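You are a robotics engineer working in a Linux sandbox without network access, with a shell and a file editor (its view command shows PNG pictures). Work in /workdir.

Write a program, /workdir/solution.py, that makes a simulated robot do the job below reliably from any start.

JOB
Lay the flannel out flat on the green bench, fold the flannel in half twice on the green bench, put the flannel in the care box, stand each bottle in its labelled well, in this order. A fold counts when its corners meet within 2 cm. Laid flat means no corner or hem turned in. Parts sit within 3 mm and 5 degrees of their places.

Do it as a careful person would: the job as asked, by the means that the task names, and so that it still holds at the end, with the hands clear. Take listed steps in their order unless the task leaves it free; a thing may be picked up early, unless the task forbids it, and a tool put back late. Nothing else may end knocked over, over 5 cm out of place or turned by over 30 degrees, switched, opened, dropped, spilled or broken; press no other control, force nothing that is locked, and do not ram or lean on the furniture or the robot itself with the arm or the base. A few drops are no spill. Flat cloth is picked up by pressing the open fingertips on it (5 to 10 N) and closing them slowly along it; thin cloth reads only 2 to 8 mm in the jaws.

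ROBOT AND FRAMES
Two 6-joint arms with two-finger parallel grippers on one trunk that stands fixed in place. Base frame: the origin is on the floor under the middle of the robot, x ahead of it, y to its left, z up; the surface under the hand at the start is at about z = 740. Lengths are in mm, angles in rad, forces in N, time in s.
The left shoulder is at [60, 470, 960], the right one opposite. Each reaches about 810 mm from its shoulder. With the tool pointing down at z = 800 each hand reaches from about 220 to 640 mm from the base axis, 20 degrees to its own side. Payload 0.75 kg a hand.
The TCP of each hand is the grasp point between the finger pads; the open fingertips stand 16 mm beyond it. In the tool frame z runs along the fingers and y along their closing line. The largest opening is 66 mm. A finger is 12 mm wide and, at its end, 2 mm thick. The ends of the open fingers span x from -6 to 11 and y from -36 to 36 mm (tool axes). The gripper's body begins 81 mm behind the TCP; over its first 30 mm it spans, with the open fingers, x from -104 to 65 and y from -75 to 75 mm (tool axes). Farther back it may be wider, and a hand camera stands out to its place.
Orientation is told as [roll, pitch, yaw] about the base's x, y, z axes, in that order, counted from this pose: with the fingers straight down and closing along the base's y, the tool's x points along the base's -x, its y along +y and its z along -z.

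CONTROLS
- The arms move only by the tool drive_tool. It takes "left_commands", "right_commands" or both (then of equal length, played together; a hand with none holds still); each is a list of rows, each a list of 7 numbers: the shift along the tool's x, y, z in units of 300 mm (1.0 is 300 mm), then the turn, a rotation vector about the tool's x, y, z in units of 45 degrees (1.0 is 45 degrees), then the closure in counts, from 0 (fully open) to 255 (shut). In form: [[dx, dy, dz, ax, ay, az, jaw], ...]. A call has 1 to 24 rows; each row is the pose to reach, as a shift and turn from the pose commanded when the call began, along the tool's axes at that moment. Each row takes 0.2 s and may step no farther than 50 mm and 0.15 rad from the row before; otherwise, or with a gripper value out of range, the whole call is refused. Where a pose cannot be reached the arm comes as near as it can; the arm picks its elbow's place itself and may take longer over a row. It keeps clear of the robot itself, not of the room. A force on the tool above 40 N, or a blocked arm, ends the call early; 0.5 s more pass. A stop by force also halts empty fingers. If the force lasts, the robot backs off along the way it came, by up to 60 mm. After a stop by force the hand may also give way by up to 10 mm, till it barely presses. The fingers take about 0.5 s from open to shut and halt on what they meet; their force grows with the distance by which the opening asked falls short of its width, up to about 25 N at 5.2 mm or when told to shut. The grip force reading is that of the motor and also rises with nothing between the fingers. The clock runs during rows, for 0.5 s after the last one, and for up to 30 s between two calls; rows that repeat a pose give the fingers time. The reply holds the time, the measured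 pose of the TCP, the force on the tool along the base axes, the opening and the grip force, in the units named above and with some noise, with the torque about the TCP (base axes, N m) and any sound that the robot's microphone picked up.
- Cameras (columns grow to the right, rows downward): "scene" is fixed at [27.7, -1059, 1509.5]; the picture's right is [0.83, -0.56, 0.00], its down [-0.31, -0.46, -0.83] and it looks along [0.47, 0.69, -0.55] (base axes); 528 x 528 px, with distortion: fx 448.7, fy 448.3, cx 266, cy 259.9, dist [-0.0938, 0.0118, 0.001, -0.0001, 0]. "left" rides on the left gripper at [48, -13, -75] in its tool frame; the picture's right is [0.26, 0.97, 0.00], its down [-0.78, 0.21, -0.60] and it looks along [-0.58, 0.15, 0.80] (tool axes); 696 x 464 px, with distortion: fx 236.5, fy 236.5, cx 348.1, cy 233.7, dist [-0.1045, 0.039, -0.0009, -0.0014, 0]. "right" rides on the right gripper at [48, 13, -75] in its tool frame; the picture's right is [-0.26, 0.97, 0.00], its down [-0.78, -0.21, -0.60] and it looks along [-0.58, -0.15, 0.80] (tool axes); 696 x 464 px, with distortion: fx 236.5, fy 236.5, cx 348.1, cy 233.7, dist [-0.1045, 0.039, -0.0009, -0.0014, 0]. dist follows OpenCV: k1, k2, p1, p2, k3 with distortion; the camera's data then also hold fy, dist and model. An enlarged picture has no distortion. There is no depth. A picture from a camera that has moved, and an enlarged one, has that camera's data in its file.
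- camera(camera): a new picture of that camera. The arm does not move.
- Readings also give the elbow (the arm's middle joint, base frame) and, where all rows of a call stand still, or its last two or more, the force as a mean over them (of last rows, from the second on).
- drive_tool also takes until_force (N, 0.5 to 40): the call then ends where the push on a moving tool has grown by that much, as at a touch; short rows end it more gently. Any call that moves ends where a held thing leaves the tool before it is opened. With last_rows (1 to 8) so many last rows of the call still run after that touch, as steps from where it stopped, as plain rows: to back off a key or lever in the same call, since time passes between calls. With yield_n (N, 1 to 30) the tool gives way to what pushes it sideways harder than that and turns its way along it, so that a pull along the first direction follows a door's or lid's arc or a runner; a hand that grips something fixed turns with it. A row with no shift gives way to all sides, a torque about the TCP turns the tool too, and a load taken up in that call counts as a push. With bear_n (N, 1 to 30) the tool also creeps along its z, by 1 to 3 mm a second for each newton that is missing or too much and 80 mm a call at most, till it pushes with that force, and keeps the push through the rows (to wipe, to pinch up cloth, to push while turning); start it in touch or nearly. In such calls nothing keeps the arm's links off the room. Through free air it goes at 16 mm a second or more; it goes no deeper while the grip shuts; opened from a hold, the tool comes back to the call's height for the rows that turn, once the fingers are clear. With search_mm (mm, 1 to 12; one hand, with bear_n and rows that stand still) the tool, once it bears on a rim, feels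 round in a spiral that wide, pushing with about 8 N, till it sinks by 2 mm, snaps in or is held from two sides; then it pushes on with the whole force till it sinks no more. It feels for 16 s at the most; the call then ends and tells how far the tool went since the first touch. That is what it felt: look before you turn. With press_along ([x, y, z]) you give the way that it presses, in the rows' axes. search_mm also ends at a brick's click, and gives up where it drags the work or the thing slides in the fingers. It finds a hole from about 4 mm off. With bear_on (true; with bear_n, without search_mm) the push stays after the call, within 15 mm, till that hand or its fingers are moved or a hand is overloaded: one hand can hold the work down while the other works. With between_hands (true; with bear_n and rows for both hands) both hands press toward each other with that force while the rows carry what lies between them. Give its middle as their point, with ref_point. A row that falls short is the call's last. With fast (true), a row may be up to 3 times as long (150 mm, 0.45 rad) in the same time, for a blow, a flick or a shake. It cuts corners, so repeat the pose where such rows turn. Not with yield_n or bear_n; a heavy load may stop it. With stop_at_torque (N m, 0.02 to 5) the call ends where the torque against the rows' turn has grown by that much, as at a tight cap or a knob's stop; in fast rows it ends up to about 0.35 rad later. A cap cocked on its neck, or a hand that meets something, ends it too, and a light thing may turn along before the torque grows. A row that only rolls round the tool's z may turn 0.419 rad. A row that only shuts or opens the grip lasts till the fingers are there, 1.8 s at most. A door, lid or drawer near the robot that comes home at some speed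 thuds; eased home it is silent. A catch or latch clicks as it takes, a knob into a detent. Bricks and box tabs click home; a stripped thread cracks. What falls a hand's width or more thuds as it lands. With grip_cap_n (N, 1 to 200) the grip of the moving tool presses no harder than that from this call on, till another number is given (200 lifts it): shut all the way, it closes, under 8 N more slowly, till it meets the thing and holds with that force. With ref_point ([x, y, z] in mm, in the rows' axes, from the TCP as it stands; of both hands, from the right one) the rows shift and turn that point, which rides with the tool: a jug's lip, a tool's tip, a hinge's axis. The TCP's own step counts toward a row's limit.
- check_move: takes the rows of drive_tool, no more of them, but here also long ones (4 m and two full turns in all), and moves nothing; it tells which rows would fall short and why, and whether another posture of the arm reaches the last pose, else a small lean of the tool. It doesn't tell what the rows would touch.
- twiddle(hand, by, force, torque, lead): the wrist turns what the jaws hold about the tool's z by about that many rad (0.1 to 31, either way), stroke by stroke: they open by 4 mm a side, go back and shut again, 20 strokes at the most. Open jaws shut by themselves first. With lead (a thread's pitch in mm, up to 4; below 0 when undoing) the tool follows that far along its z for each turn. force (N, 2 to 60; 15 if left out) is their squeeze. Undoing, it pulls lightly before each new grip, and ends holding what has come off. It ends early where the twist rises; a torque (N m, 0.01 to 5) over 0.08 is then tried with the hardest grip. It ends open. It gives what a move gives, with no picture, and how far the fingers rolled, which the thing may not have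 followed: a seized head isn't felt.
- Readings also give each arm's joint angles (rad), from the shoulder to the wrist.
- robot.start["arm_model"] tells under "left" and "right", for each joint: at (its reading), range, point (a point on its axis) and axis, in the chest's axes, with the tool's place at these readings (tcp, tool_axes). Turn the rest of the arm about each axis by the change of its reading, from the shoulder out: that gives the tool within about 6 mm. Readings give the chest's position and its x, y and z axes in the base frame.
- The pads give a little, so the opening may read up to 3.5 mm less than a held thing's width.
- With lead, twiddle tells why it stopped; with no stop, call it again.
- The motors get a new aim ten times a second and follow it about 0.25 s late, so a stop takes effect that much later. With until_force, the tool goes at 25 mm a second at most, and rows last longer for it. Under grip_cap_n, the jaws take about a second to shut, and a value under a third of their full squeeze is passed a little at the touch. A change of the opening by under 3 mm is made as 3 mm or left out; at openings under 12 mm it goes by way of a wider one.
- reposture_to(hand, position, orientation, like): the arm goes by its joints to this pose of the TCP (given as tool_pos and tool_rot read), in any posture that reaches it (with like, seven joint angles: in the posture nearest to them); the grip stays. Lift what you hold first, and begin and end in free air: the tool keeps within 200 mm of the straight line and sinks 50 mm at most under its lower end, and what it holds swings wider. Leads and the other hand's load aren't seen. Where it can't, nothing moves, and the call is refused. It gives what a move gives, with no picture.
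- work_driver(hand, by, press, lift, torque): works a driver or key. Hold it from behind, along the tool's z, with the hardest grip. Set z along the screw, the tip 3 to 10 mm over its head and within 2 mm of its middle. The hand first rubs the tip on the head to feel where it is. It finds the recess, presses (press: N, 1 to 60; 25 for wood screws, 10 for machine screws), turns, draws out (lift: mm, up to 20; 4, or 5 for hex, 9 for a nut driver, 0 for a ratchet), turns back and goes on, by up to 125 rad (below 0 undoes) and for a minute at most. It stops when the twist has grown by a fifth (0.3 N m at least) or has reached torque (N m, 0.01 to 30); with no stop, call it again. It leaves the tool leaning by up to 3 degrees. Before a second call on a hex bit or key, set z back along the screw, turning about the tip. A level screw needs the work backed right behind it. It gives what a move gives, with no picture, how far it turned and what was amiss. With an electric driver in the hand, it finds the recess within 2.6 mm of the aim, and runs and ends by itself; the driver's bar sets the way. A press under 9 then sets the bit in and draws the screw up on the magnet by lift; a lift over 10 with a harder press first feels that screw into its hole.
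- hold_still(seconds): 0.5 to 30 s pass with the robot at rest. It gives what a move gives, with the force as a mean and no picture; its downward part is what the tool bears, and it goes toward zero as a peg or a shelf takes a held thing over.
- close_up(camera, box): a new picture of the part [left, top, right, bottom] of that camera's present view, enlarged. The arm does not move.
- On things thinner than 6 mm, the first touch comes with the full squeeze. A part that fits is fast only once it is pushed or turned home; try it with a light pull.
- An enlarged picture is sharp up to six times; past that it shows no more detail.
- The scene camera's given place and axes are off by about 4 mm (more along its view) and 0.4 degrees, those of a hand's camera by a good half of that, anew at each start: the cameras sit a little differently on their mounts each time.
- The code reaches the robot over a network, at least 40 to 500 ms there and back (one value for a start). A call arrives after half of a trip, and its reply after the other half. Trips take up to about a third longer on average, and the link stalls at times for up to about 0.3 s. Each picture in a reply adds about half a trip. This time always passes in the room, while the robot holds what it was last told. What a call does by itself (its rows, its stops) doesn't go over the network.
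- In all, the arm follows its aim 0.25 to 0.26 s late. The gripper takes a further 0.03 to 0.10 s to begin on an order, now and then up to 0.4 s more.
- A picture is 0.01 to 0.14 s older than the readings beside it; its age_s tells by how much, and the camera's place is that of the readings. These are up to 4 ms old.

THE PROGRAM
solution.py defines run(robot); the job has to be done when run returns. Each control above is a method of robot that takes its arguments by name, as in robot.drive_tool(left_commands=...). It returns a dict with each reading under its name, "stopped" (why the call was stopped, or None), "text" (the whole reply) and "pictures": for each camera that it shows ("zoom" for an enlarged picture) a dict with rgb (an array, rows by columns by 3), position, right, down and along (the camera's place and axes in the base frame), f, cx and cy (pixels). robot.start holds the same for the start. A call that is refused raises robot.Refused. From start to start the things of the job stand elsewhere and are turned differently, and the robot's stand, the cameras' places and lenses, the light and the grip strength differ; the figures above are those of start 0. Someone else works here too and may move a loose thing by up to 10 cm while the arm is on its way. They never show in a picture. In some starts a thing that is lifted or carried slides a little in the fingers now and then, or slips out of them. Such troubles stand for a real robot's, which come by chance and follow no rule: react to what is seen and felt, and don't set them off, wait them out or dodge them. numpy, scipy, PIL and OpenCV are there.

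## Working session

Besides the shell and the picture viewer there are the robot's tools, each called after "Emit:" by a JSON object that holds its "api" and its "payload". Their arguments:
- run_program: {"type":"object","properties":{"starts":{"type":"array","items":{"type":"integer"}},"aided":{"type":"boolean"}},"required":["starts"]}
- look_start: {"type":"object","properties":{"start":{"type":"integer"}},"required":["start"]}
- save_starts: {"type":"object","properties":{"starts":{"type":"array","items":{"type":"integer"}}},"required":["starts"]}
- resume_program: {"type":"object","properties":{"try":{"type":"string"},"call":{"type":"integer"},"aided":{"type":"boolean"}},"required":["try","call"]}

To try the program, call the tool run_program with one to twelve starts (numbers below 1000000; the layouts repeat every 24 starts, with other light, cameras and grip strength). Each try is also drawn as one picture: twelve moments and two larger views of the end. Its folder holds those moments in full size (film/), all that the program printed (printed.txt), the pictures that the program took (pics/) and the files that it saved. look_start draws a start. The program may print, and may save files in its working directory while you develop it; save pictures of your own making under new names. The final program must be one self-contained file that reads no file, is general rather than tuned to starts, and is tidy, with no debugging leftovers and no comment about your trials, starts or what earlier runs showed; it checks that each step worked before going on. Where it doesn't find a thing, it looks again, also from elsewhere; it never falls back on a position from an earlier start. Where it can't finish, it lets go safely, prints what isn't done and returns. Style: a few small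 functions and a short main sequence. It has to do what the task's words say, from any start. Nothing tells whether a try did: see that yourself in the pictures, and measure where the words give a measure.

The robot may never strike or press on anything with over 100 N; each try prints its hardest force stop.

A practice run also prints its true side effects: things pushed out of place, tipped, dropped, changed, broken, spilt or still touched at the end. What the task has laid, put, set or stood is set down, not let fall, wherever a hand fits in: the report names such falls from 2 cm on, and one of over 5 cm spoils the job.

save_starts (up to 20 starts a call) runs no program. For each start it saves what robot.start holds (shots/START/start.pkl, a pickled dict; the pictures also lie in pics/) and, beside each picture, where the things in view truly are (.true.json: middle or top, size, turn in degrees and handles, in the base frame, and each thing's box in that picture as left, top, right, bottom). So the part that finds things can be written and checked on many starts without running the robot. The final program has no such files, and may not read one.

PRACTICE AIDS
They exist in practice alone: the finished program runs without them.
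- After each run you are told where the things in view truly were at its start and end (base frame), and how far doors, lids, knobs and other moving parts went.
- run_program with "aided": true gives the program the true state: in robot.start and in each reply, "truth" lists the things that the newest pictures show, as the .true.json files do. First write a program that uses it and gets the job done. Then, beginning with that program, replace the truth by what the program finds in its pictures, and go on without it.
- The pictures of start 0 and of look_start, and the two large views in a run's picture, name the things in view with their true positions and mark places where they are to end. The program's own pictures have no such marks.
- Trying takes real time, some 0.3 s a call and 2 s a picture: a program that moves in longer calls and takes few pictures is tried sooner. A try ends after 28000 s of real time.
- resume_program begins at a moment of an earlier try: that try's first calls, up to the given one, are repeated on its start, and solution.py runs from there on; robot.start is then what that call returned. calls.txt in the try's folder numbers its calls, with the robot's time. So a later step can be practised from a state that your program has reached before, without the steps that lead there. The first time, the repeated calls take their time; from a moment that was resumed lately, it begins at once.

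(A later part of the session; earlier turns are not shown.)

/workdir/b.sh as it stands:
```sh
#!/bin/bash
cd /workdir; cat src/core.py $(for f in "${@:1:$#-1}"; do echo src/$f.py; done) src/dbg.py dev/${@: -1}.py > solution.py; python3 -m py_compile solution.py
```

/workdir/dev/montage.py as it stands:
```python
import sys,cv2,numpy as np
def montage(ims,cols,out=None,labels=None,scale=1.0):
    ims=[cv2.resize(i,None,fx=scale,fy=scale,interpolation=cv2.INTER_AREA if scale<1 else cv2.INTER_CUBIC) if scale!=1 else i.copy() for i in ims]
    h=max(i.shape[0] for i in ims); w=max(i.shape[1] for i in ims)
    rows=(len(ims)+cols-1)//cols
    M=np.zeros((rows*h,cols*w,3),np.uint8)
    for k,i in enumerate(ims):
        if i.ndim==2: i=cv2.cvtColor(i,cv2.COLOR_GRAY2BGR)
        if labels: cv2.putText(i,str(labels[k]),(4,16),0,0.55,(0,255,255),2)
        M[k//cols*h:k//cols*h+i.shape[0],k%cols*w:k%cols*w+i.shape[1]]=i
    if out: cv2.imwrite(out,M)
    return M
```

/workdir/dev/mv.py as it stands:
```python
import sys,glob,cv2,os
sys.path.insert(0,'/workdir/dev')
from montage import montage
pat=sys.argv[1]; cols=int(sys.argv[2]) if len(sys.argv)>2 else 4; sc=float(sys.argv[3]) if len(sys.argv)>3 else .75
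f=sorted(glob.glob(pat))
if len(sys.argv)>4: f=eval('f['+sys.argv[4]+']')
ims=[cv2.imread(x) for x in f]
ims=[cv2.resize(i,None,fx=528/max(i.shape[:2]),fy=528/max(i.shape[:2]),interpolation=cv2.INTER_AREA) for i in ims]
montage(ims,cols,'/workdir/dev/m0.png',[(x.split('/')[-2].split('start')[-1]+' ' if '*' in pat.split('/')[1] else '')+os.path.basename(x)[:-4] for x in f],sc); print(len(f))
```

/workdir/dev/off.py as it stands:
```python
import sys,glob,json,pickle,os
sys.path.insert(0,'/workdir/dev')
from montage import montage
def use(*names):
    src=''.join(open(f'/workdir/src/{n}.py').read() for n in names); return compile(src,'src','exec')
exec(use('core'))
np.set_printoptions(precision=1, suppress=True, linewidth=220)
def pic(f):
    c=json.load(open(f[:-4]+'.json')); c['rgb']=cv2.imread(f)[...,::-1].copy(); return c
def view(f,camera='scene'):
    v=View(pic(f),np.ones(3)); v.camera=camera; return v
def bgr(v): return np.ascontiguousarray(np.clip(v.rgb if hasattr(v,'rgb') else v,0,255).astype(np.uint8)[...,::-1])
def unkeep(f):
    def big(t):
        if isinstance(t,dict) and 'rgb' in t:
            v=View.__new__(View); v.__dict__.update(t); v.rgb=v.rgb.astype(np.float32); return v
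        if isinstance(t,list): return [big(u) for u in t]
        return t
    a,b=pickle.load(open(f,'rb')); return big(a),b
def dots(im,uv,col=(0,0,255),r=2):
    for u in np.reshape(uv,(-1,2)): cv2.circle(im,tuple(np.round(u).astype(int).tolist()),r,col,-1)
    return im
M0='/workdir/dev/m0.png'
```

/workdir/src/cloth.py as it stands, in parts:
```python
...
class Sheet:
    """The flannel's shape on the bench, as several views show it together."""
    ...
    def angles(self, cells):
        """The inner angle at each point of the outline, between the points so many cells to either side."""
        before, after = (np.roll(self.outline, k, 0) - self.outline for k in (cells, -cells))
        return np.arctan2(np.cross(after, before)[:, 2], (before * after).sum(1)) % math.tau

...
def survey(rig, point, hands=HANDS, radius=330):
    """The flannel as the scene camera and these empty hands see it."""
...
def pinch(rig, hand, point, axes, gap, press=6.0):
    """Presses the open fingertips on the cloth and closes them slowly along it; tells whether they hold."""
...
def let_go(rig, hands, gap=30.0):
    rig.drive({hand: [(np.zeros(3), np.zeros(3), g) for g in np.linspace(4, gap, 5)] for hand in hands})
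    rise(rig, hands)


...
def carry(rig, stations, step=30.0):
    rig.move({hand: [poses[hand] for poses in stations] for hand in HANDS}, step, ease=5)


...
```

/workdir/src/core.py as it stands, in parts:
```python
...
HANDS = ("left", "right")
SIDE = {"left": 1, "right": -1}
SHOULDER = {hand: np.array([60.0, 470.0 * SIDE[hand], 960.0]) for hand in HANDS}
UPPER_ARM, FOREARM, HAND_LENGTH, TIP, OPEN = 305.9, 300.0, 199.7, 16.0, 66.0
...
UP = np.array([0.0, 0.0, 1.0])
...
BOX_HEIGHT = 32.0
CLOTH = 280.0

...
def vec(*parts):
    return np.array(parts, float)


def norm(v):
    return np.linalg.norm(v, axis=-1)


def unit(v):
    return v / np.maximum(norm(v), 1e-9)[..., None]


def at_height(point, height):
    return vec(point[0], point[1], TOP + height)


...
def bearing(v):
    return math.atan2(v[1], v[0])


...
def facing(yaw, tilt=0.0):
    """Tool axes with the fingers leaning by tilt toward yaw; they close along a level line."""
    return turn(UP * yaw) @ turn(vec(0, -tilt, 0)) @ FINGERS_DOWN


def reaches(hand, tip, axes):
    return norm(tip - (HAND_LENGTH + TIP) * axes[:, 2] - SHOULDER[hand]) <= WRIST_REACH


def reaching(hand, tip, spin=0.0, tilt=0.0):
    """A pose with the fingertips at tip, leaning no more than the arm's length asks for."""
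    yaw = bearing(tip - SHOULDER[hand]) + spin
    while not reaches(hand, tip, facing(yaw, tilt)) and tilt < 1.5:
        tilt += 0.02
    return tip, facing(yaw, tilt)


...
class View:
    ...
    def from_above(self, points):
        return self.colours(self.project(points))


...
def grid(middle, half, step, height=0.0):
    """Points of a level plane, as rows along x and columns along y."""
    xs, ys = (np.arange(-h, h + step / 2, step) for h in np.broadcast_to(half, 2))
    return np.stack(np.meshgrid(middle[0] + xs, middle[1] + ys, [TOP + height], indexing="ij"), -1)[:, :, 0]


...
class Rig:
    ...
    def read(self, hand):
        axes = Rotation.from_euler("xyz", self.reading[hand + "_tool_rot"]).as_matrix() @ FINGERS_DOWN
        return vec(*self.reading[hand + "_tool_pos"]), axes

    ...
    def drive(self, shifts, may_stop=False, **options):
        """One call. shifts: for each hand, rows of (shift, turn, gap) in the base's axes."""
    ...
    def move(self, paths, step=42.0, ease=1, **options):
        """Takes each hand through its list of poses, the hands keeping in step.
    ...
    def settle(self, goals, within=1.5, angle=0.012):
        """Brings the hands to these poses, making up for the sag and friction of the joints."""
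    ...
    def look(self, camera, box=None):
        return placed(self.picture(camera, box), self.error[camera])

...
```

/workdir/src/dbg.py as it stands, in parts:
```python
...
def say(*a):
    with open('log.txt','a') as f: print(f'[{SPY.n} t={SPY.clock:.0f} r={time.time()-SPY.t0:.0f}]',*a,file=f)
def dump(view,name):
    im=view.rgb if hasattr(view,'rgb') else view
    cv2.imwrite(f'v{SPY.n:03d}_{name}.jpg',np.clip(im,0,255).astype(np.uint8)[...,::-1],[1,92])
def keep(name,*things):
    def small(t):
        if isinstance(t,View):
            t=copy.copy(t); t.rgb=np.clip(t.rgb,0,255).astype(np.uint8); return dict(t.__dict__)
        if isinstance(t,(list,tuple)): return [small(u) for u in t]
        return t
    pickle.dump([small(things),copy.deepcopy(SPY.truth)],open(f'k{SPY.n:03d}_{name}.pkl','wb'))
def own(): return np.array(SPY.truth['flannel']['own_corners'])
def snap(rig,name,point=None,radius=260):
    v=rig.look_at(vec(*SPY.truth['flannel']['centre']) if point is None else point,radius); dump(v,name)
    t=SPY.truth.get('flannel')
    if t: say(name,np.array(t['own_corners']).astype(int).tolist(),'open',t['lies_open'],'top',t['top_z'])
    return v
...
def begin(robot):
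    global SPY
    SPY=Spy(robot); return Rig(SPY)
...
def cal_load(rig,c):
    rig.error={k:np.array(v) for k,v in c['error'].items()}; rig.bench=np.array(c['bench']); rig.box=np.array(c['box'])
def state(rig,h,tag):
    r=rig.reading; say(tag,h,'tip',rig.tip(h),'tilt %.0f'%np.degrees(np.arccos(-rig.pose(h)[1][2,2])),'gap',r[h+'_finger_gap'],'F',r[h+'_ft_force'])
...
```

```bash
cd /workdir; for s in 0 2 4 9 12 14; do echo == $s; grep -v -E 'CAL=|fit ' runs/012_start$s/log.txt | cut -c1-260; done; python3 dev/mv.py "runs/012_start*/v*seen.jpg" 6 0.5
```

```text
== 0
[60 t=70 r=60] seen [[504, 111, 741], [465, 24, 741], [409, 71, 741], [458, 191, 766]] open 0.17 top 820.0
[60 t=70 r=60] area 0.20
[70 t=97 r=111] pinch 40 at [422.5 213.4] roll -0.1 d [ 46.9 130.9] left tip [424.1 207.8 743.5] tilt 2 gap 2.8 F [-1.8, 0.1, 8.8]
[79 t=113 r=147] seen [[445, 100, 743], [457, 167, 742], [360, 34, 741], [463, -126, 782]] open 0.37 top 782.0
[79 t=113 r=147] area 0.45
[79 t=113 r=147] pair 1.7 2 [([353, 106], np.float64(0.15)), ([423, -158], np.float64(0.7))]
[84 t=126 r=171] pinch 40 at [368.5  93.4] roll -0.3 d [50.9 76.9] left tip [365.7  90.5 742.9] tilt 1 gap 2.8 F [-4.2, 2.7, 8.8]
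[90 t=138 r=209] pinch 40 at [ 419.5 -127.1] roll -0.1 d [ 30.8 177.4] right tip [ 420.5 -129.   742.6] tilt 1 gap 2.4 F [-2.1, -2.3, 7.4]
[97 t=148 r=235] stretch 226 [(240, 11, -11, 12), (255, 15, -11, 11), (270, 15, -7, 12), (283, 13, -12, 13), (289, 6, -17, 18)] gaps 2.4 2.1
[101 t=152 r=247] hang2 [[330, 134, 1049], [246, 189, 891], [234, -114, 839], [302, -146, 1039]] open 0.24 top 1061.0
[110 t=164 r=272] seen [[658, 161, 741], [442, 207, 746], [357, -93, 743], [633, -146, 741]] open 0.87 top 760.0
[110 t=164 r=272] area 1.03
[110 t=164 r=272] pair 2.1 14 [([360, -94], np.float64(0.73)), ([629, -146], np.float64(0.74))]
[119 t=181 r=288] pinch 40 at [383.5 -79.1] roll 0.2 d [  9.5 259.4] left tip [387.4 -90.3 745.3] tilt 22 gap 2.1 F [1.4, -5.3, 10.3]
[128 t=195 r=318] pinch 40 at [ 616.  -125.6] roll -0.1 d [ 18. 239.] right tip [ 621.5 -122.5  744.7] tilt 25 gap 2.1 F [-2.3, -2.2, 11.5]
[134 t=205 r=344] stretch 236 [(242, 8, -25, 26), (246, 4, -30, 32)] gaps 2.1 2.4
[140 t=210 r=359] hang2 [[300, -121, 766], [268, 150, 768], [250, 148, 1026], [257, -134, 1037]] open 0.12 top 1051.0
[149 t=222 r=386] seen [[327, -138, 741], [322, 155, 741], [558, 153, 745], [549, -128, 741]] open 0.81 top 763.0
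[149 t=222 r=386] area 1.00
[149 t=222 r=386] pair 2.2 2 [([323, 150], np.float64(0.52)), ([329, -139], np.float64(0.91))]
[158 t=242 r=408] pinch 40 at [341.5 133.9] roll 0.1 d [ 30.  203.1] left tip [342.7 131.3 742.5] tilt 2 gap 2.4 F [-2.2, 3.3, 9.4]
[163 t=253 r=432] pinch 40 at [ 335.5 -103.1] roll 0.1 d [ 24.5 209. ] right tip [ 333.3 -102.9  741.1] tilt 1 gap 2.4 F [-2.0, -2.0, 9.7]
[167 t=260 r=452] stretch 234 [(242, 6, -14, 14), (247, 5, -19, 15)] gaps 2.4 2.4
[173 t=264 r=464] hang2 [[237, -119, 1051], [259, 152, 1046], [283, 160, 776], [301, -125, 773]] open 0.12 top 1058.0
[182 t=276 r=490] seen [[544, -121, 754], [601, 142, 757], [359, 168, 741], [379, -91, 741]] open 0.8 top 765.0
[182 t=276 r=490] area 0.94
[182 t=276 r=491] pair 1.4 17 [([606, 132], np.float64(0.45)), ([348, 172], np.float64(0.55))]
[191 t=293 r=517] pinch 40 at [583.  115.9] roll 0.1 d [ 19.3 216.6] left tip [588.9 112.  746.8] tilt 18 gap 2.4 F [-10.2, 7.2, 9.3]
[200 t=306 r=544] pinch 40 at [380.5 160.9] roll -0.2 d [ 14.3 223.4] right tip [383.3 167.  746.9] tilt 36 gap 35.7 F [-3.4, -6.9, 7.0]
[211 t=323 r=580] pinch 50 at [389.5 156.4] roll 0.0 d [ 25.  213.8] right tip [390.4 158.4 746.2] tilt 34 gap 49.7 F [3.0, 5.5, 7.5]
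[222 t=335 r=608] pinch 62 at [401.5 150.4] roll 0.2 d [ 33.3 201.1] right tip [398.5 147.4 824.3] tilt 34 gap 61.9 F [-4.4, -7.9, 3.6]
[224 t=339 r=615] TROUBLE the fingers do not get hold of the flannel
[233 t=349 r=631] seen [[538, -112, 743], [601, 132, 758], [379, 176, 741], [379, -83, 741]] open 0.75 top 761.0
[233 t=349 r=631] area 0.89
== 2
[60 t=80 r=69] seen [[455, 103, 741], [478, 40, 763], [357, 38, 741], [364, 232, 741]] open 0.24 top 805.0
[60 t=80 r=69] area 0.25
[66 t=100 r=100] pinch 40 at [341.4 207.1] roll -0.2 d [ 31.8 154.1] left tip [337.8 205.8 742.8] tilt 0 gap 2.7 F [-1.5, -0.1, 9.9]
[75 t=118 r=141] seen [[426, 128, 744], [415, 153, 741], [296, 44, 741], [427, -60, 763]] open 0.45 top 772.0
[75 t=118 r=141] area 0.51
[75 t=118 r=141] pair 1.9 3 [([546, 94], np.float64(0.53)), ([294, 43], np.float64(0.83))]
[82 t=139 r=175] pinch 40 at [530.4  75.1] roll -0.2 d [109.9 124.1] left tip [533.9  68.3 743.9] tilt 11 gap 3.0 F [-6.6, 5.3, 9.7]
[91 t=150 r=198] pinch 40 at [323.4  33.1] roll -0.1 d [ 25.8 136.7] right tip [320.4  33.9 831.9] tilt 0 gap 39.9 F [0.0, -0.4, 0.9]
[102 t=163 r=226] pinch 50 at [330.9  28.6] roll 0.2 d [ 34.5 128.1] right tip [323.4  31.  831.5] tilt 0 gap 50.1 F [3.9, 8.2, -3.4]
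[113 t=175 r=254] pinch 62 at [339.9  25.6] roll -0.0 d [ 43.9 119.2] right tip [326.7  34.3 857.4] tilt 2 gap 62.1 F [-1.9, -1.5, 1.3]
[114 t=178 r=258] TROUBLE the fingers do not get hold of the flannel
[122 t=185 r=274] seen [[422, 141, 743], [438, 185, 741], [292, 39, 741], [430, -49, 761]] open 0.46 top 772.0
[122 t=185 r=274] area 0.54
[122 t=185 r=274] pair 2.0 2 [([543, 96], np.float64(0.45)), ([290, 37], np.float64(0.88))]
[131 t=203 r=301] pinch 40 at [522.9  79.6] roll -0.0 d [110.8 124.8] left tip [526.3  75.3 743.2] tilt 8 gap 3.3 F [6.6, -5.8, 10.3]
[140 t=225 r=358] pinch 40 at [317.4  28.6] roll -0.1 d [  6.5 133.4] right tip [321.6  29.3 744.3] tilt 1 gap 2.1 F [-0.3, -1.8, 9.9]
[141 t=228 r=365] STOP stopped in row 8 (right hand): the held thing left the tool; the commanded pose is now the measured one
[141 t=228 r=365] TROUBLE stopped in row 8 (right hand): the held thing left the tool; the commanded pose is now the measured one
[148 t=234 r=375] seen [[447, 149, 743], [482, 185, 741], [289, 24, 741], [442, -27, 760]] open 0.45 top 779.0
[148 t=234 r=375] area 0.52
[148 t=234 r=375] pair 1.5 0 [([534, 127], np.float64(0.02)), ([287, 22], np.float64(0.63))]
[157 t=251 r=403] pinch 40 at [515.4 108.1] roll 0.2 d [79.1 89.7] left tip [525.3 108.1 743.5] tilt 3 gap 9.9 F [1.2, -0.9, 9.8]
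[166 t=268 r=445] pinch 40 at [311.4  18.1] roll -0.2 d [  5.3 130.4] right tip [316.8  20.6 743.6] tilt 2 gap 2.1 F [4.6, 8.6, 10.8]
[175 t=282 r=482] stretch 226 [(240, 15, -12, 13), (257, 16, -12, 13), (272, 15, -11, 12), (285, 13, -12, 13), (295, 10, -15, 17), (304, 10, -20, 20), (310, 6, -23, 22)] gaps 3.3 2.4
[178 t=285 r=491] hang2 [[208, 128, 989], [234, 113, 949], [248, -134, 1043], [283, -1, 870]] open 0.19 top 1060.0
[187 t=298 r=517] seen [[497, 140, 743], [468, 143, 745], [585, -88, 743], [503, 23, 741]] open 0.36 top 773.0
[187 t=298 r=517] area 0.41
[187 t=298 r=517] pair 2.0 9 [([467, 145], np.float64(0.62)), ([606, -94], np.float64(0.58))]
[194 t=314 r=536] STOP stopped in row 21 (left hand): the held thing left the tool; the commanded pose is now the measured one
[195 t=316 r=539] pinch 40 at [489.9 145.6] roll -0.1 d [ 8.  15.1] left tip [487.4 147.3 742.2] tilt 0 gap 1.8 F [6.2, -5.2, 1.1]
[204 t=332 r=575] pinch 40 at [593.4 -68.9] roll 0.2 d [  4.  128.9] right tip [596.  -63.9 748.8] tilt 28 gap 2.7 F [-10.1, -8.5, 10.5]
[209 t=342 r=600] stretch 237 [(245, 7, -16, 13), (253, 7, -19, 19), (257, 4, -22, 26)] gaps 1.5 2.7
[213 t=346 r=609] hang2 [[266, 159, 779], [247, 133, 1030], [256, -120, 1056], [273, -133, 780]] open 0.09 top 1057.0
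[223 t=365 r=635] seen [[331, 179, 741], [615, 164, 760], [612, -137, 744], [326, -134, 743]] open 0.96 top 760.0
[223 t=365 r=635] area 1.15
== 4
[60 t=74 r=63] seen [[501, 184, 741], [438, 103, 741], [414, 166, 742], [473, 348, 742]] open 0.24 top 812.0
[60 t=74 r=63] area 0.28
[70 t=93 r=93] pinch 40 at [492.4 195.2] roll 0.2 d [ 6.7 95.4] left tip [495.8 193.9 748.6] tilt 1 gap 4.8 F [-7.2, 4.9, 9.2]
[79 t=111 r=131] seen [[465, -55, 741], [389, -45, 741], [370, 2, 741], [502, -5, 744]] open 0.19 top 799.0
[79 t=111 r=131] area 0.20
[79 t=111 r=132] pair 1.1 21 [([501, 1], np.float64(0.92)), ([342, -121], np.float64(0.88))]
[88 t=128 r=161] pinch 40 at [475.9 -13.3] roll -0.1 d [13.2 41.3] left tip [482.6 -20.9 747.3] tilt 28 gap 2.5 F [1.9, -2.2, 9.2]
[93 t=138 r=185] pinch 40 at [ 372.4 -110.8] roll 0.7 d [ 70.1 110.8] right tip [ 374.4 -106.7  749.7] tilt 27 gap 5.1 F [-3.2, -4.1, 10.7]
[106 t=156 r=240] stretch 138 [(147, 8, -11, 10), (162, 16, -11, 10), (179, 17, -11, 11), (193, 14, -13, 12), (203, 10, -14, 13), (214, 10, -18, 17), (222, 8, -22, 20), (228, 6, -26, 24)] gaps 2.7 4.9
[109 t=159 r=248] hang2 [[247, -42, 871], [195, -116, 954], [206, -63, 944], [248, 126, 1038]] open 0.23 top 1063.0
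[117 t=175 r=290] seen [[447, -75, 741], [494, -168, 768], [488, -92, 753], [651, 65, 741]] open 0.34 top 780.0
[117 t=175 r=290] area 0.41
[117 t=175 r=290] pair 1.5 28 [([648, 69], np.float64(0.89)), ([448, -70], np.float64(0.73))]
[126 t=191 r=316] pinch 40 at [633.4  48.2] roll 0.1 d [ 12.8 193.6] left tip [639.7  45.8 749.9] tilt 46 gap 2.6 F [-3.2, 1.1, 8.1]
[135 t=205 r=348] pinch 40 at [472.9 -71.8] roll -0.4 d [ 8.5 26.2] right tip [479.7 -75.1 747.2] tilt 27 gap 1.9 F [-3.8, -4.3, 9.7]
[146 t=221 r=390] stretch 200 [(209, 8, -12, 8), (224, 15, -11, 9), (240, 16, -12, 9), (256, 16, -10, 9), (272, 15, -11, 10), (281, 9, -14, 13), (286, 5, -20, 17)] gaps 2.7 1.9
[149 t=224 r=397] hang2 [[237, -137, 1035], [265, -100, 802], [310, 192, 879], [260, 159, 1034]] open 0.12 top 1060.0
[158 t=236 r=423] seen [[571, -123, 748], [353, -65, 741], [454, 231, 750], [593, 171, 744]] open 0.72 top 769.0
[158 t=236 r=423] area 0.89
[158 t=236 r=423] pair 2.2 0 [([456, 237], np.float64(0.98)), ([352, -55], np.float64(0.71))]
[167 t=252 r=443] STOP stopped in row 21 (left hand): the held thing left the tool; the commanded pose is now the measured one
[168 t=254 r=447] pinch 40 at [453.4 210.2] roll -0.2 d [  9.5 142.5] left tip [454.7 209.6 743.8] tilt 1 gap 2.2 F [3.3, -1.9, 1.5]
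[173 t=265 r=472] pinch 40 at [378.4 -29.8] roll -0.1 d [ 21.8 196.6] right tip [379.1 -30.8 743.1] tilt 1 gap 1.8 F [-2.4, -2.2, 8.9]
[177 t=272 r=488] stretch 252 [(259, 6, -14, 14), (266, 7, -13, 17)] gaps 2.3 1.8
[180 t=274 r=494] hang2 [[257, -129, 777], [259, -104, 1030], [246, 145, 1044], [297, 170, 806]] open 0.12 top 1058.0
[189 t=286 r=516] seen [[377, -118, 741], [564, -97, 745], [584, 164, 763], [430, 149, 741]] open 0.77 top 768.0
[189 t=286 r=516] area 0.92
[189 t=286 r=516] pair 2.2 0 [([405, 183], np.float64(0.47)), ([351, -107], np.float64(0.95))]
[194 t=299 r=535] pinch 40 at [421.9 163.7] roll -0.3 d [ 17.3 141.2] left tip [420.4 163.8 744.1] tilt 1 gap 2.4 F [-1.7, 0.3, 9.3]
[203 t=318 r=593] pinch 40 at [373.9 -88.3] roll -0.1 d [  2.  179.1] right tip [378.8 -80.1 743.9] tilt 3 gap 4.0 F [-1.4, -0.4, 10.0]
[207 t=325 r=617] stretch 247 [(255, 9, -14, 14), (261, 6, -18, 18)] gaps 2.3 2.0
[212 t=330 r=632] hang2 [[225, -140, 1023], [316, -105, 866], [273, 170, 850], [270, 121, 1026]] open 0.19 top 1056.0
[221 t=347 r=667] seen [[523, -138, 743], [428, -93, 741], [405, 180, 741], [565, 118, 742]] open 0.67 top 768.0
[221 t=347 r=667] area 0.83
== 9
[60 t=69 r=58] seen [[532, 371, 741], [522, 273, 741], [460, 315, 741], [452, 494, 742]] open 0.25 top 803.0
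[60 t=69 r=58] area 0.25
[67 t=88 r=85] pinch 40 at [446.2 462.6] roll -0.5 d [ 10.8 124.8] left tip [444.1 457.7 744.2] tilt 1 gap 2.8 F [-1.3, -1.8, 11.1]
[77 t=105 r=121] seen [[507, 171, 741], [375, 240, 745], [418, 165, 757], [458, -45, 753]] open 0.43 top 774.0
[77 t=105 r=121] area 0.49
[77 t=105 r=121] pair 1.6 2 [([302, 149], np.float64(0.0)), ([449, -80], np.float64(0.73))]
[82 t=121 r=154] pinch 40 at [317.2 158.1] roll -0.0 d [86.6 93.9] left tip [315.1 159.5 743.4] tilt 0 gap 3.2 F [-1.8, 1.9, 11.6]
[87 t=132 r=191] pinch 40 at [419.2 -48.9] roll 0.1 d [ 20.6 217.3] right tip [413.2 -43.9 745.4] tilt 1 gap 6.4 F [-1.0, 1.8, 8.7]
[92 t=139 r=223] stretch 225 [(236, 8, -11, 18), (244, 8, -12, 21), (249, 5, -18, 21)] gaps 3.4 6.2
[98 t=144 r=240] hang2 [[330, -5, 845], [317, 222, 928], [332, 156, 1022], [304, -58, 1060]] open 0.17 top 1072.0
[107 t=156 r=270] seen [[454, -44, 741], [502, 240, 741], [633, 178, 741], [643, -55, 754]] open 0.56 top 783.0
[107 t=156 r=270] area 0.66
[107 t=156 r=270] pair 2.5 3 [([503, 236], np.float64(0.74)), ([455, -45], np.float64(0.91))]
[116 t=174 r=295] pinch 40 at [512.2 212.1] roll -0.3 d [ 18.5 125.5] left tip [514.4 209.5 742.1] tilt 1 gap 1.9 F [-2.2, -0.1, 9.9]
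[125 t=189 r=332] pinch 40 at [474.7 -21.9] roll 0.2 d [ 20.4 154.9] right tip [475.8 -17.1 746. ] tilt 10 gap 2.2 F [-4.0, -2.8, 9.9]
[130 t=197 r=351] stretch 229 [(235, 5, -13, 19), (239, 4, -16, 24)] gaps 1.9 2.2
[136 t=201 r=361] hang2 [[259, -57, 1048], [291, 197, 1020], [346, 220, 787], [285, -41, 764]] open 0.13 top 1054.0
[144 t=212 r=382] seen [[580, -72, 749], [595, 210, 743], [380, 244, 741], [355, -40, 757]] open 0.84 top 760.0
[144 t=212 r=382] area 1.01
[144 t=212 r=382] pair 1.9 2 [([383, 240], np.float64(0.98)), ([351, -30], np.float64(0.1))]
[149 t=228 r=406] pinch 40 at [392.2 215.1] roll 0.2 d [ 25.5 198.8] left tip [391.2 215.1 742.6] tilt 0 gap 2.2 F [-0.9, 0.5, 8.9]
[154 t=238 r=429] pinch 40 at [366.7 -15.9] roll 0.2 d [  3.3 205.1] right tip [366.4 -15.6 744.9] tilt 0 gap 1.9 F [-4.9, -7.6, 8.6]
[159 t=246 r=446] stretch 231 [(241, 9, -10, 17), (248, 6, -14, 18)] gaps 2.2 1.9
[162 t=247 r=451] hang2 [[313, -42, 743], [316, 241, 791], [270, 211, 1050], [283, -57, 1057]] open 0.13 top 1059.0
[171 t=261 r=479] seen [[319, -45, 741], [422, 192, 741], [586, 207, 752], [579, -65, 762]] open 0.85 top 762.0
[171 t=261 r=479] area 0.99
[171 t=261 r=479] pair 2.5 10 [([320, -45], np.float64(0.97)), ([599, -78], np.float64(0.69))]
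[176 t=277 r=503] pinch 40 at [347.2 -29.4] roll 0.0 d [ 15.3 225.3] left tip [345.1 -30.5 740.6] tilt 2 gap 0.0 F [2.3, -4.3, 11.0]
[183 t=300 r=547] pinch 50 at [348.7 -26.4] roll -0.1 d [ 10.2 204.2] left tip [348.4 -27.  740.7] tilt 2 gap 3.2 F [-4.0, 6.4, 9.6]
[188 t=312 r=576] pinch 40 at [551.2 -71.4] roll 0.1 d [ 14.7 211.5] right tip [549.5 -65.9 748.9] tilt 28 gap 3.1 F [-5.6, -2.9, 8.1]
[197 t=325 r=615] stretch 204 [(218, 14, -20, 27), (222, 4, -23, 32)] gaps 2.6 2.9
[200 t=328 r=622] hang2 [[267, 158, 1042], [268, 202, 822], [300, 22, 794], [266, -56, 1048]] open 0.12 top 1060.0
[210 t=345 r=658] seen [[619, 154, 745], [432, 226, 741], [380, -14, 744], [604, -75, 755]] open 0.71 top 769.0
[210 t=345 r=658] area 0.83
== 12
[60 t=77 r=64] seen [[521, 176, 741], [460, 90, 741], [436, 146, 742], [483, 332, 741]] open 0.24 top 821.0
[60 t=77 r=64] area 0.26
[67 t=98 r=104] pinch 40 at [479.4 118.1] roll -0.4 d [10.5 54.3] left tip [480.7 119.2 747.5] tilt 1 gap 7.1 F [1.7, -0.6, 10.0]
[77 t=117 r=144] seen [[396, 45, 759], [403, -138, 741], [331, 42, 764], [534, 172, 741]] open 0.4 top 770.0
[77 t=117 r=144] area 0.45
[77 t=117 r=144] pair 0.5 7 [([354, 73], np.float64(0.0)), ([425, -145], np.float64(0.45))]
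[83 t=131 r=169] pinch 40 at [356.4  41.6] roll -0.5 d [20.2 33.7] left tip [357.3  41.3 743.7] tilt 1 gap 12.1 F [-0.1, -0.7, 9.3]
[88 t=143 r=201] pinch 40 at [ 414.9 -117.4] roll 0.6 d [ 18.  154.6] right tip [ 409.7 -109.9  745.3] tilt 1 gap 4.9 F [1.4, 5.2, 10.1]
[93 t=151 r=226] stretch 158 [(159, 3, -21, 22), (162, 3, -26, 28)] gaps 4.8 5.1
[96 t=154 r=236] hang2 [[283, 85, 1068], [253, -78, 1017], [235, 93, 1036], [290, 109, 879]] open 0.16 top 1079.0
[104 t=171 r=276] seen [[641, 127, 765], [588, -64, 741], [586, 150, 769], [481, 136, 742]] open 0.25 top 790.0
[104 t=171 r=276] area 0.28
[104 t=171 r=276] pair 0.0 14 [([483, 133], np.float64(0.15)), ([588, -64], np.float64(0.05))]
[113 t=188 r=303] pinch 40 at [518.4 128.6] roll -0.4 d [33.3 72.3] left tip [517.6 123.  744. ] tilt 1 gap 0.0 F [1.2, -1.8, 10.4]
[124 t=212 r=350] pinch 50 at [531.9 124.1] roll -0.7 d [47.  58.1] left tip [539.2 121.  744. ] tilt 3 gap 4.4 F [-3.3, 1.4, 10.1]
[133 t=223 r=378] pinch 40 at [612.9 -24.4] roll 0.2 d [ 53.5 157.6] right tip [607.4 -27.1 751.8] tilt 35 gap 40.0 F [0.6, 0.8, 3.9]
[144 t=242 r=428] pinch 50 at [600.9 -30.4] roll 0.1 d [ 47.1 159.7] right tip [605.1 -20.8 748.4] tilt 37 gap 3.7 F [-12.3, -10.1, 10.5]
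[157 t=260 r=479] stretch 156 [(171, 12, -10, 10), (188, 17, -10, 11), (203, 15, -11, 10), (219, 16, -11, 9), (235, 16, -10, 9), (250, 15, -11, 10), (265, 15, -10, 10), (277, 12, -12, 10), (287, 10, -14, 14), (296, 9, -19, 18), (303, 7, -23, 21)] gaps 2.4 3.9
[163 t=266 r=499] hang2 [[241, 7, 940], [236, -185, 1074], [206, -6, 986], [241, 210, 1046]] open 0.18 top 1103.0
[171 t=278 r=527] seen [[448, 39, 741], [560, -167, 757], [514, 39, 742], [558, 212, 741]] open 0.37 top 775.0
[171 t=278 r=527] area 0.44
[171 t=278 r=527] pair 1.2 11 [([450, 40], np.float64(0.83)), ([618, -150], np.float64(0.0))]
[180 t=302 r=561] pinch 40 at [476.4  38.6] roll -0.7 d [23.6 38.2] left tip [477.9  35.5 744.8] tilt 11 gap 2.6 F [7.1, -7.9, 8.6]
[185 t=318 r=602] pinch 40 at [ 593.4 -130.9] roll 0.1 d [ 40.3 179.4] right tip [ 591.5 -125.3  746.4] tilt 19 gap 2.4 F [-8.1, -4.5, 9.9]
[194 t=333 r=643] stretch 197 [(207, 8, -8, 12), (224, 17, -10, 13), (232, 8, -12, 16), (240, 8, -18, 21), (245, 5, -21, 24)] gaps 2.7 2.4
[200 t=338 r=655] hang2 [[248, 150, 1049], [233, -110, 1062], [319, -145, 800], [254, 114, 762]] open 0.14 top 1062.0
[208 t=354 r=690] seen [[555, 138, 751], [539, -138, 751], [374, -189, 742], [313, 101, 745]] open 0.76 top 764.0
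[208 t=354 r=690] area 0.91
[208 t=354 r=691] pair 2.7 0 [([312, 103], np.float64(0.96)), ([372, -186], np.float64(0.98))]
[213 t=372 r=715] pinch 40 at [336.9  88.1] roll -0.0 d [ 21.3 213.9] left tip [336.9  88.9 743.1] tilt 1 gap 4.1 F [-2.2, 2.5, 10.2]
[222 t=391 r=762] pinch 40 at [ 374.4 -154.9] roll 0.2 d [ 23.8 149.9] right tip [ 375.3 -147.6  742.5] tilt 2 gap 3.4 F [-2.9, -1.5, 9.7]
[226 t=400 r=786] STOP stopped in row 1 (left hand): the held thing left the tool; the commanded pose is now the measured one
[226 t=400 r=786] TROUBLE stopped in row 1 (left hand): the held thing left the tool; the commanded pose is now the measured one
[233 t=408 r=799] seen [[272, -88, 741], [330, -180, 742], [194, -213, 661], [222, -144, 741]] open 0.25 top 789.0
[233 t=408 r=799] area 0.25
== 14
[60 t=92 r=72] seen [[500, 277, 741], [446, 199, 741], [367, 279, 749], [436, 430, 741]] open 0.23 top 811.0
[60 t=92 r=72] area 0.24
[70 t=120 r=112] pinch 40 at [475.6 207.9] roll 0.4 d [17.  68.2] left tip [483.7 210.9 747.9] tilt 2 gap 7.6 F [0.4, 1.8, 10.6]
[80 t=143 r=163] seen [[393, 0, 741], [380, -44, 768], [351, 105, 743], [448, 156, 747]] open 0.23 top 784.0
[80 t=143 r=163] area 0.25
[80 t=143 r=163] pair 0.4 24 [([349, 105], np.float64(0.89)), ([460, -56], np.float64(0.28))]
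[89 t=167 r=193] pinch 40 at [372.1  92.4] roll -1.8 d [15.4 94.7] left tip [374.9  88.2 746.8] tilt 26 gap 1.8 F [-1.4, 2.2, 9.5]
[98 t=188 r=252] pinch 40 at [432.1 -44.1] roll -0.7 d [42.4 54.6] right tip [435.4 -38.7 750.8] tilt 28 gap 4.3 F [-2.6, -2.5, 9.7]
[104 t=198 r=280] stretch 140 [(152, 11, -8, 14), (167, 15, -10, 14), (180, 13, -12, 14), (187, 6, -17, 20)] gaps 1.8 3.6
[107 t=202 r=289] hang2 [[226, -88, 889], [204, -12, 1031], [245, 170, 1046], [262, 47, 791]] open 0.17 top 1059.0
[116 t=216 r=327] seen [[470, -106, 741], [514, -56, 773], [566, 164, 744], [374, 57, 741]] open 0.48 top 782.0
[116 t=216 r=327] area 0.55
[116 t=216 r=327] pair 1.3 9 [([585, 171], np.float64(0.89)), ([361, 50], np.float64(0.03))]
[121 t=232 r=346] pinch 40 at [577.6 146.4] roll -0.4 d [  7.6 209.9] left tip [578.3 145.  744.1] tilt 11 gap 2.5 F [-2.8, 0.9, 10.0]
[130 t=254 r=391] pinch 40 at [391.6  59.4] roll 0.2 d [ 15.6 166.7] right tip [395.   69.1 746.9] tilt 14 gap 2.5 F [-7.8, -10.6, 9.1]
[138 t=268 r=424] STOP stopped in row 1 (right hand): the held thing left the tool; the commanded pose is now the measured one
[138 t=268 r=424] TROUBLE stopped in row 1 (right hand): the held thing left the tool; the commanded pose is now the measured one
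[143 t=273 r=440] TROUBLE the flannel is not to be seen
[148 t=278 r=452] TROUBLE the flannel is not to be seen
33
```

View /workdir/dev/m0.png

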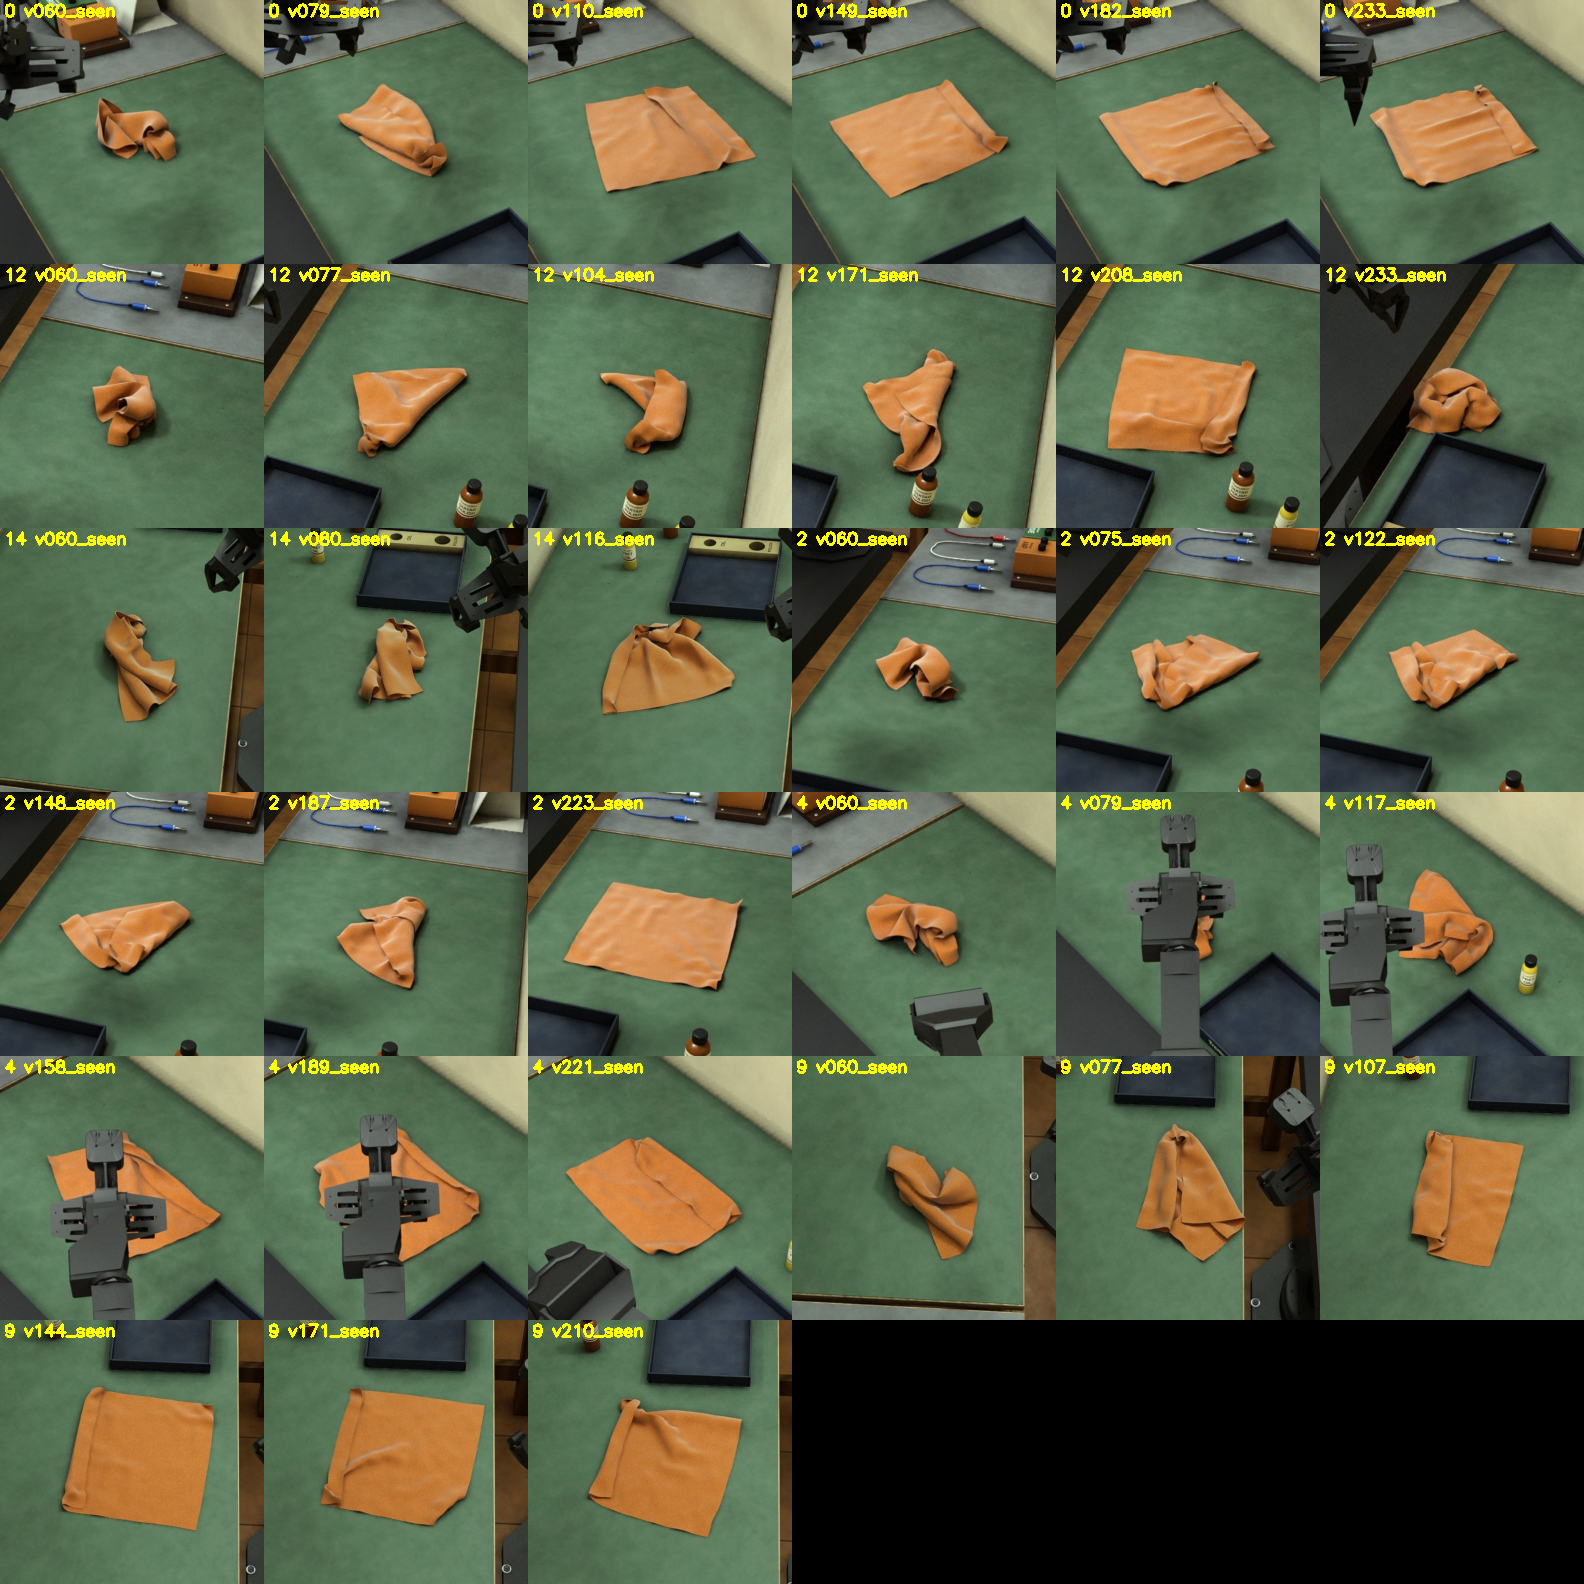

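```bash
cd /workdir; tail -5 runs/012_start2/calls.txt | cut -c1-200; cat dev/cal.py; ls runs/012_start2/pics | tail -8; cat > dev/t2.py <<'E'
exec(open('/workdir/dev/off.py').read()); exec(use('cloth'))
ims=[]
for f in ['runs/012_start2/'+os.path.basename(sorted(glob.glob('runs/012_start2/k*survey.pkl'))[-1]), sorted(glob.glob('runs/012_start0/k*survey.pkl'))[3]]:
    (views,bench),truth=unkeep(f)
    c=np.array(truth['flannel']['own_corners']); print(c,truth['flannel'])
    pts=grid(c.mean(0),200,0.75,1)
    for v in views: ims.append(bgr(v.from_above(pts)[::-1,::-1]))
montage(ims,3,M0,None,1)
E
python3 dev/t2.py
```

```text
219 360.8 s camera
220 361.3 s camera
221 361.8 s close_up
222 364.9 s drive_tool
223 365.2 s close_up
import sys,re
print([l[l.index('CAL='):] for l in open(sys.argv[1]+'/log.txt') if 'CAL=' in l][0])
254_left.json
254_left.png
255_right.json
255_right.png
256_zoom.json
256_zoom.png
258_zoom.json
258_zoom.png
[[ 331.  179.  741.]
 [ 615.  164.  760.]
 [ 612. -137.  744.]
 [ 326. -134.  743.]] {'name': 'flannel', 'centre': [472.0, 17.0, 742.0], 'corners': [[331.0, 179.0, 741.0], [326.0, -134.0, 743.0], [612.0, -137.0, 744.0], [615.0, 164.0, 760.0]], 'top_z': 760.0, 'own_corners': [[331.0, 179.0, 741.0], [615.0, 164.0, 760.0], [612.0, -137.0, 744.0], [326.0, -134.0, 743.0]], 'lies_open': 0.96}
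[[ 327. -138.  741.]
 [ 322.  155.  741.]
 [ 558.  153.  745.]
 [ 549. -128.  741.]] {'name': 'flannel', 'centre': [468.0, 13.0, 743.0], 'corners': [[322.0, 155.0, 741.0], [327.0, -138.0, 741.0], [575.0, -117.0, 755.0], [586.0, 157.0, 741.0]], 'top_z': 763.0, 'own_corners': [[327.0, -138.0, 741.0], [322.0, 155.0, 741.0], [558.0, 153.0, 745.0], [549.0, -128.0, 741.0]], 'lies_open': 0.81}
```

View /workdir/dev/m0.png

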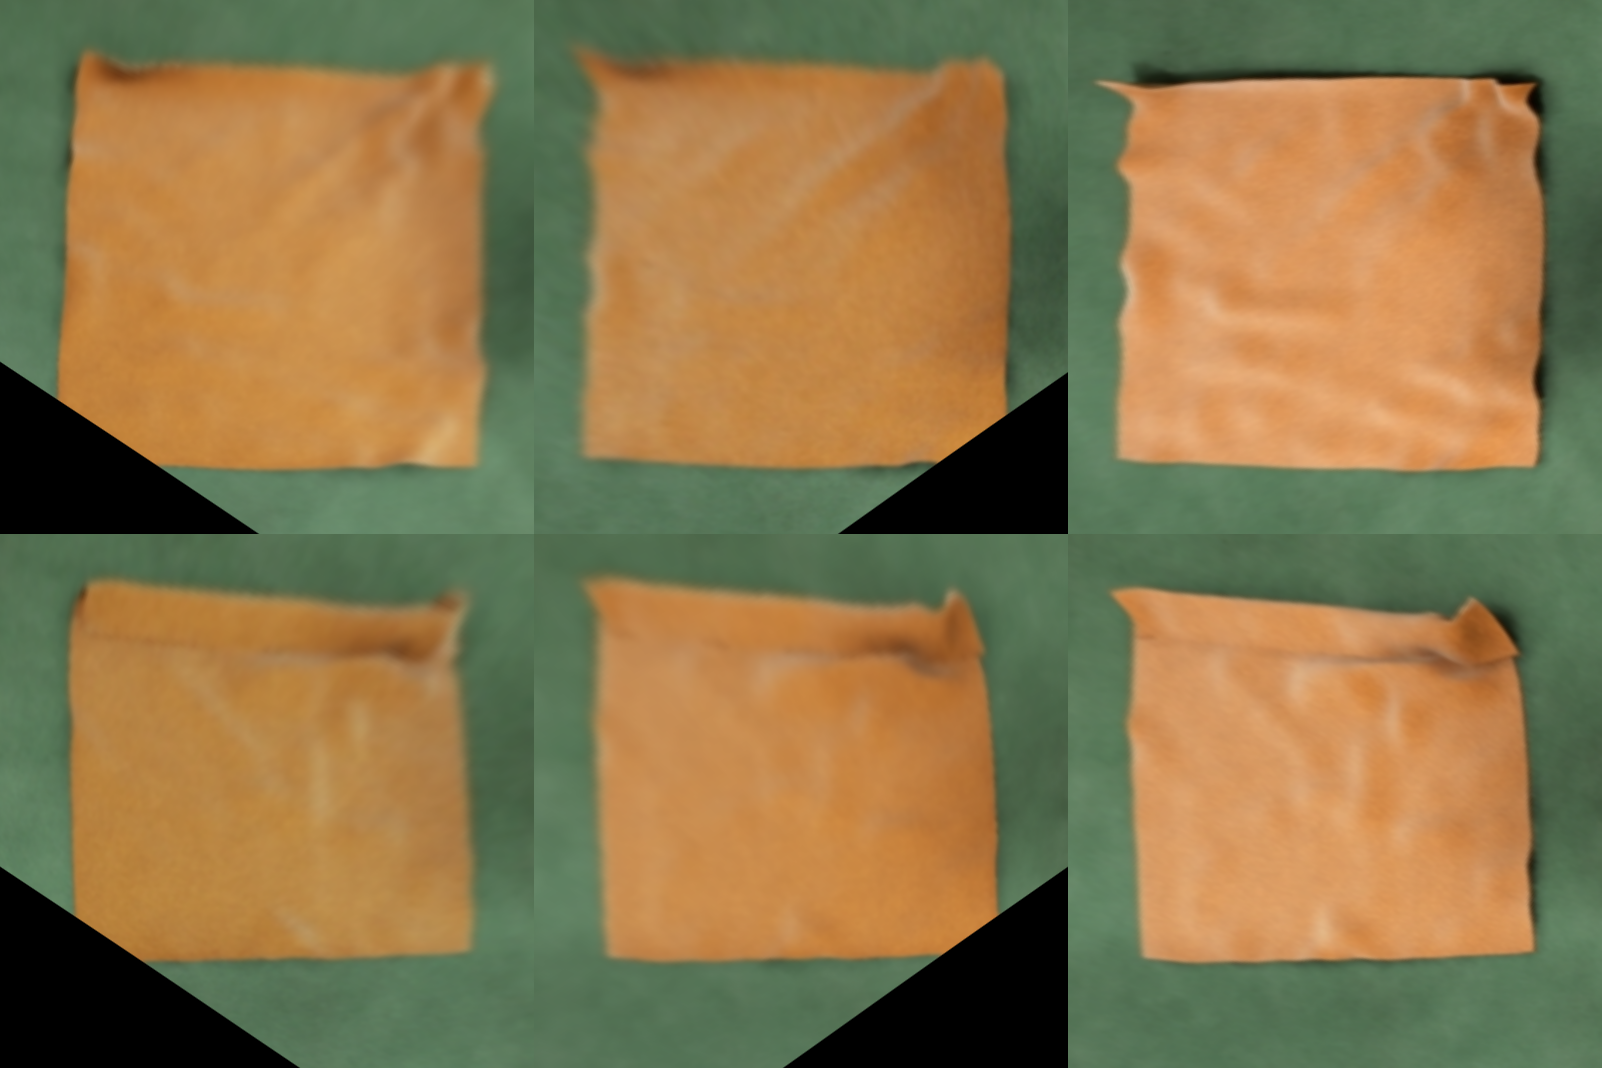

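```bash
cd /workdir; sed -i 's/^CLOTH = 280.0/CLOTH = 300.0/' src/core.py
cat > dev/fl.py <<'E'
def corner_near(sheet, point):
    """corner and the directions of its two hems"""
    near = np.flatnonzero(norm(sheet.outline - point) < 45)
    k = near[sheet.angles(26)[near].argmin()]
    lines = []
    for sign in (1, -1):
        pts = sheet.outline[(k + sign * np.arange(6, 40)) % len(sheet.outline)]
        way = np.linalg.svd(pts - pts.mean(0))[2][0]
        lines.append((pts.mean(0), way * np.sign(way @ (pts[-1] - pts[0]))))
    (p, a), (q, b) = lines
    s = np.linalg.lstsq(np.c_[a, -b], q - p, rcond=None)[0]
    return p + s[0] * a, a, b
def rest(rig, hands, n=2, **k):
    return rig.drive({h: [(np.zeros(3), np.zeros(3), rig.gap[h])] * n for h in hands}, **k)
def take_q(rig, hand, point, along, yaw, gap, inset, side, tilt=0.0, press=6.0):
    axes = facing(yaw, tilt)
    while not reaches(hand, at_height(point, -25), axes) and tilt < 0.9: tilt += 0.02; axes = facing(yaw, tilt)
    rig.gap[hand] = OPEN
    rig.move({hand: [(at_height(point + 20 * along, 0) + 120 * unit(UP - axes[:, 2]), axes)]})
    view = rig.look(hand); keep('aim', [view], rig.bench)
    c, a, b = corner_near(Sheet(rig, [view]), point)
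    if a @ along < b @ along: a, b = b, a
    place = c + a * (side + gap / 2) + b * inset
    say('corner', c, a, b, 'truth', own()[norm(own() - c).argmin()])
    ok = pinch(rig, hand, place, axes, gap, press)
    dump(rig.look(hand), 'pinched')
    return ok, c, place, axes
E
cat > dev/e10.py <<'E'
P=dict(gap=40,inset=6,side=6)
def run(robot):
    rig=begin(robot); cal_load(rig,CAL); X=vec(1,0,0); Y=vec(0,1,0)
    snap(rig,'s0'); c=own()
    src={'left':c[0],'right':c[3]}; dst={'left':c[1],'right':c[2]}
    held={}
    for h in HANDS:
        for inset in (P['inset'],P['inset']+4,P['inset']+8):
            ok,cc,place,axes=take_q(rig,h,src[h],-SIDE[h]*Y,0.0,P['gap'],inset,P['side'])
            if ok: break
            let_go(rig,[h])
        held[h]=(cc,place,axes)
    snap(rig,'held',(c[0]+c[3])/2,200)
    L=300
    def at(f,z):
        out={}
        for h in HANDS:
            p=held[h][1]; q=vec(p[0]+L-12,p[1],p[2])
            out[h]=reaching(h,at_height(p+(q-p)*f,z),-bearing(p+(q-p)*f-SHOULDER[h]))
        return out
    carry(rig,[at(0.03,25),at(.2,75),at(.5,130)],22); snap(rig,'mid',None,220)
    carry(rig,[at(.75,85),at(.95,35)],22); rig.settle(at(1,22),3,.1); snap(rig,'end',vec(590,15,750),200)
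    for h in HANDS: dump(rig.look(h),'end'+h); state(rig,h,'end')
    rig.settle(at(1,12),3,.1)
    let_go(rig,HANDS); snap(rig,'done',vec(540,15,750),200)
    sheet=survey(rig,vec(540,15,740))
E
(cat dev/fl.py dev/e10.py; python3 dev/cal.py runs/012_start2) > dev/x.py; ./b.sh cloth x
```

```text
(no output)
```

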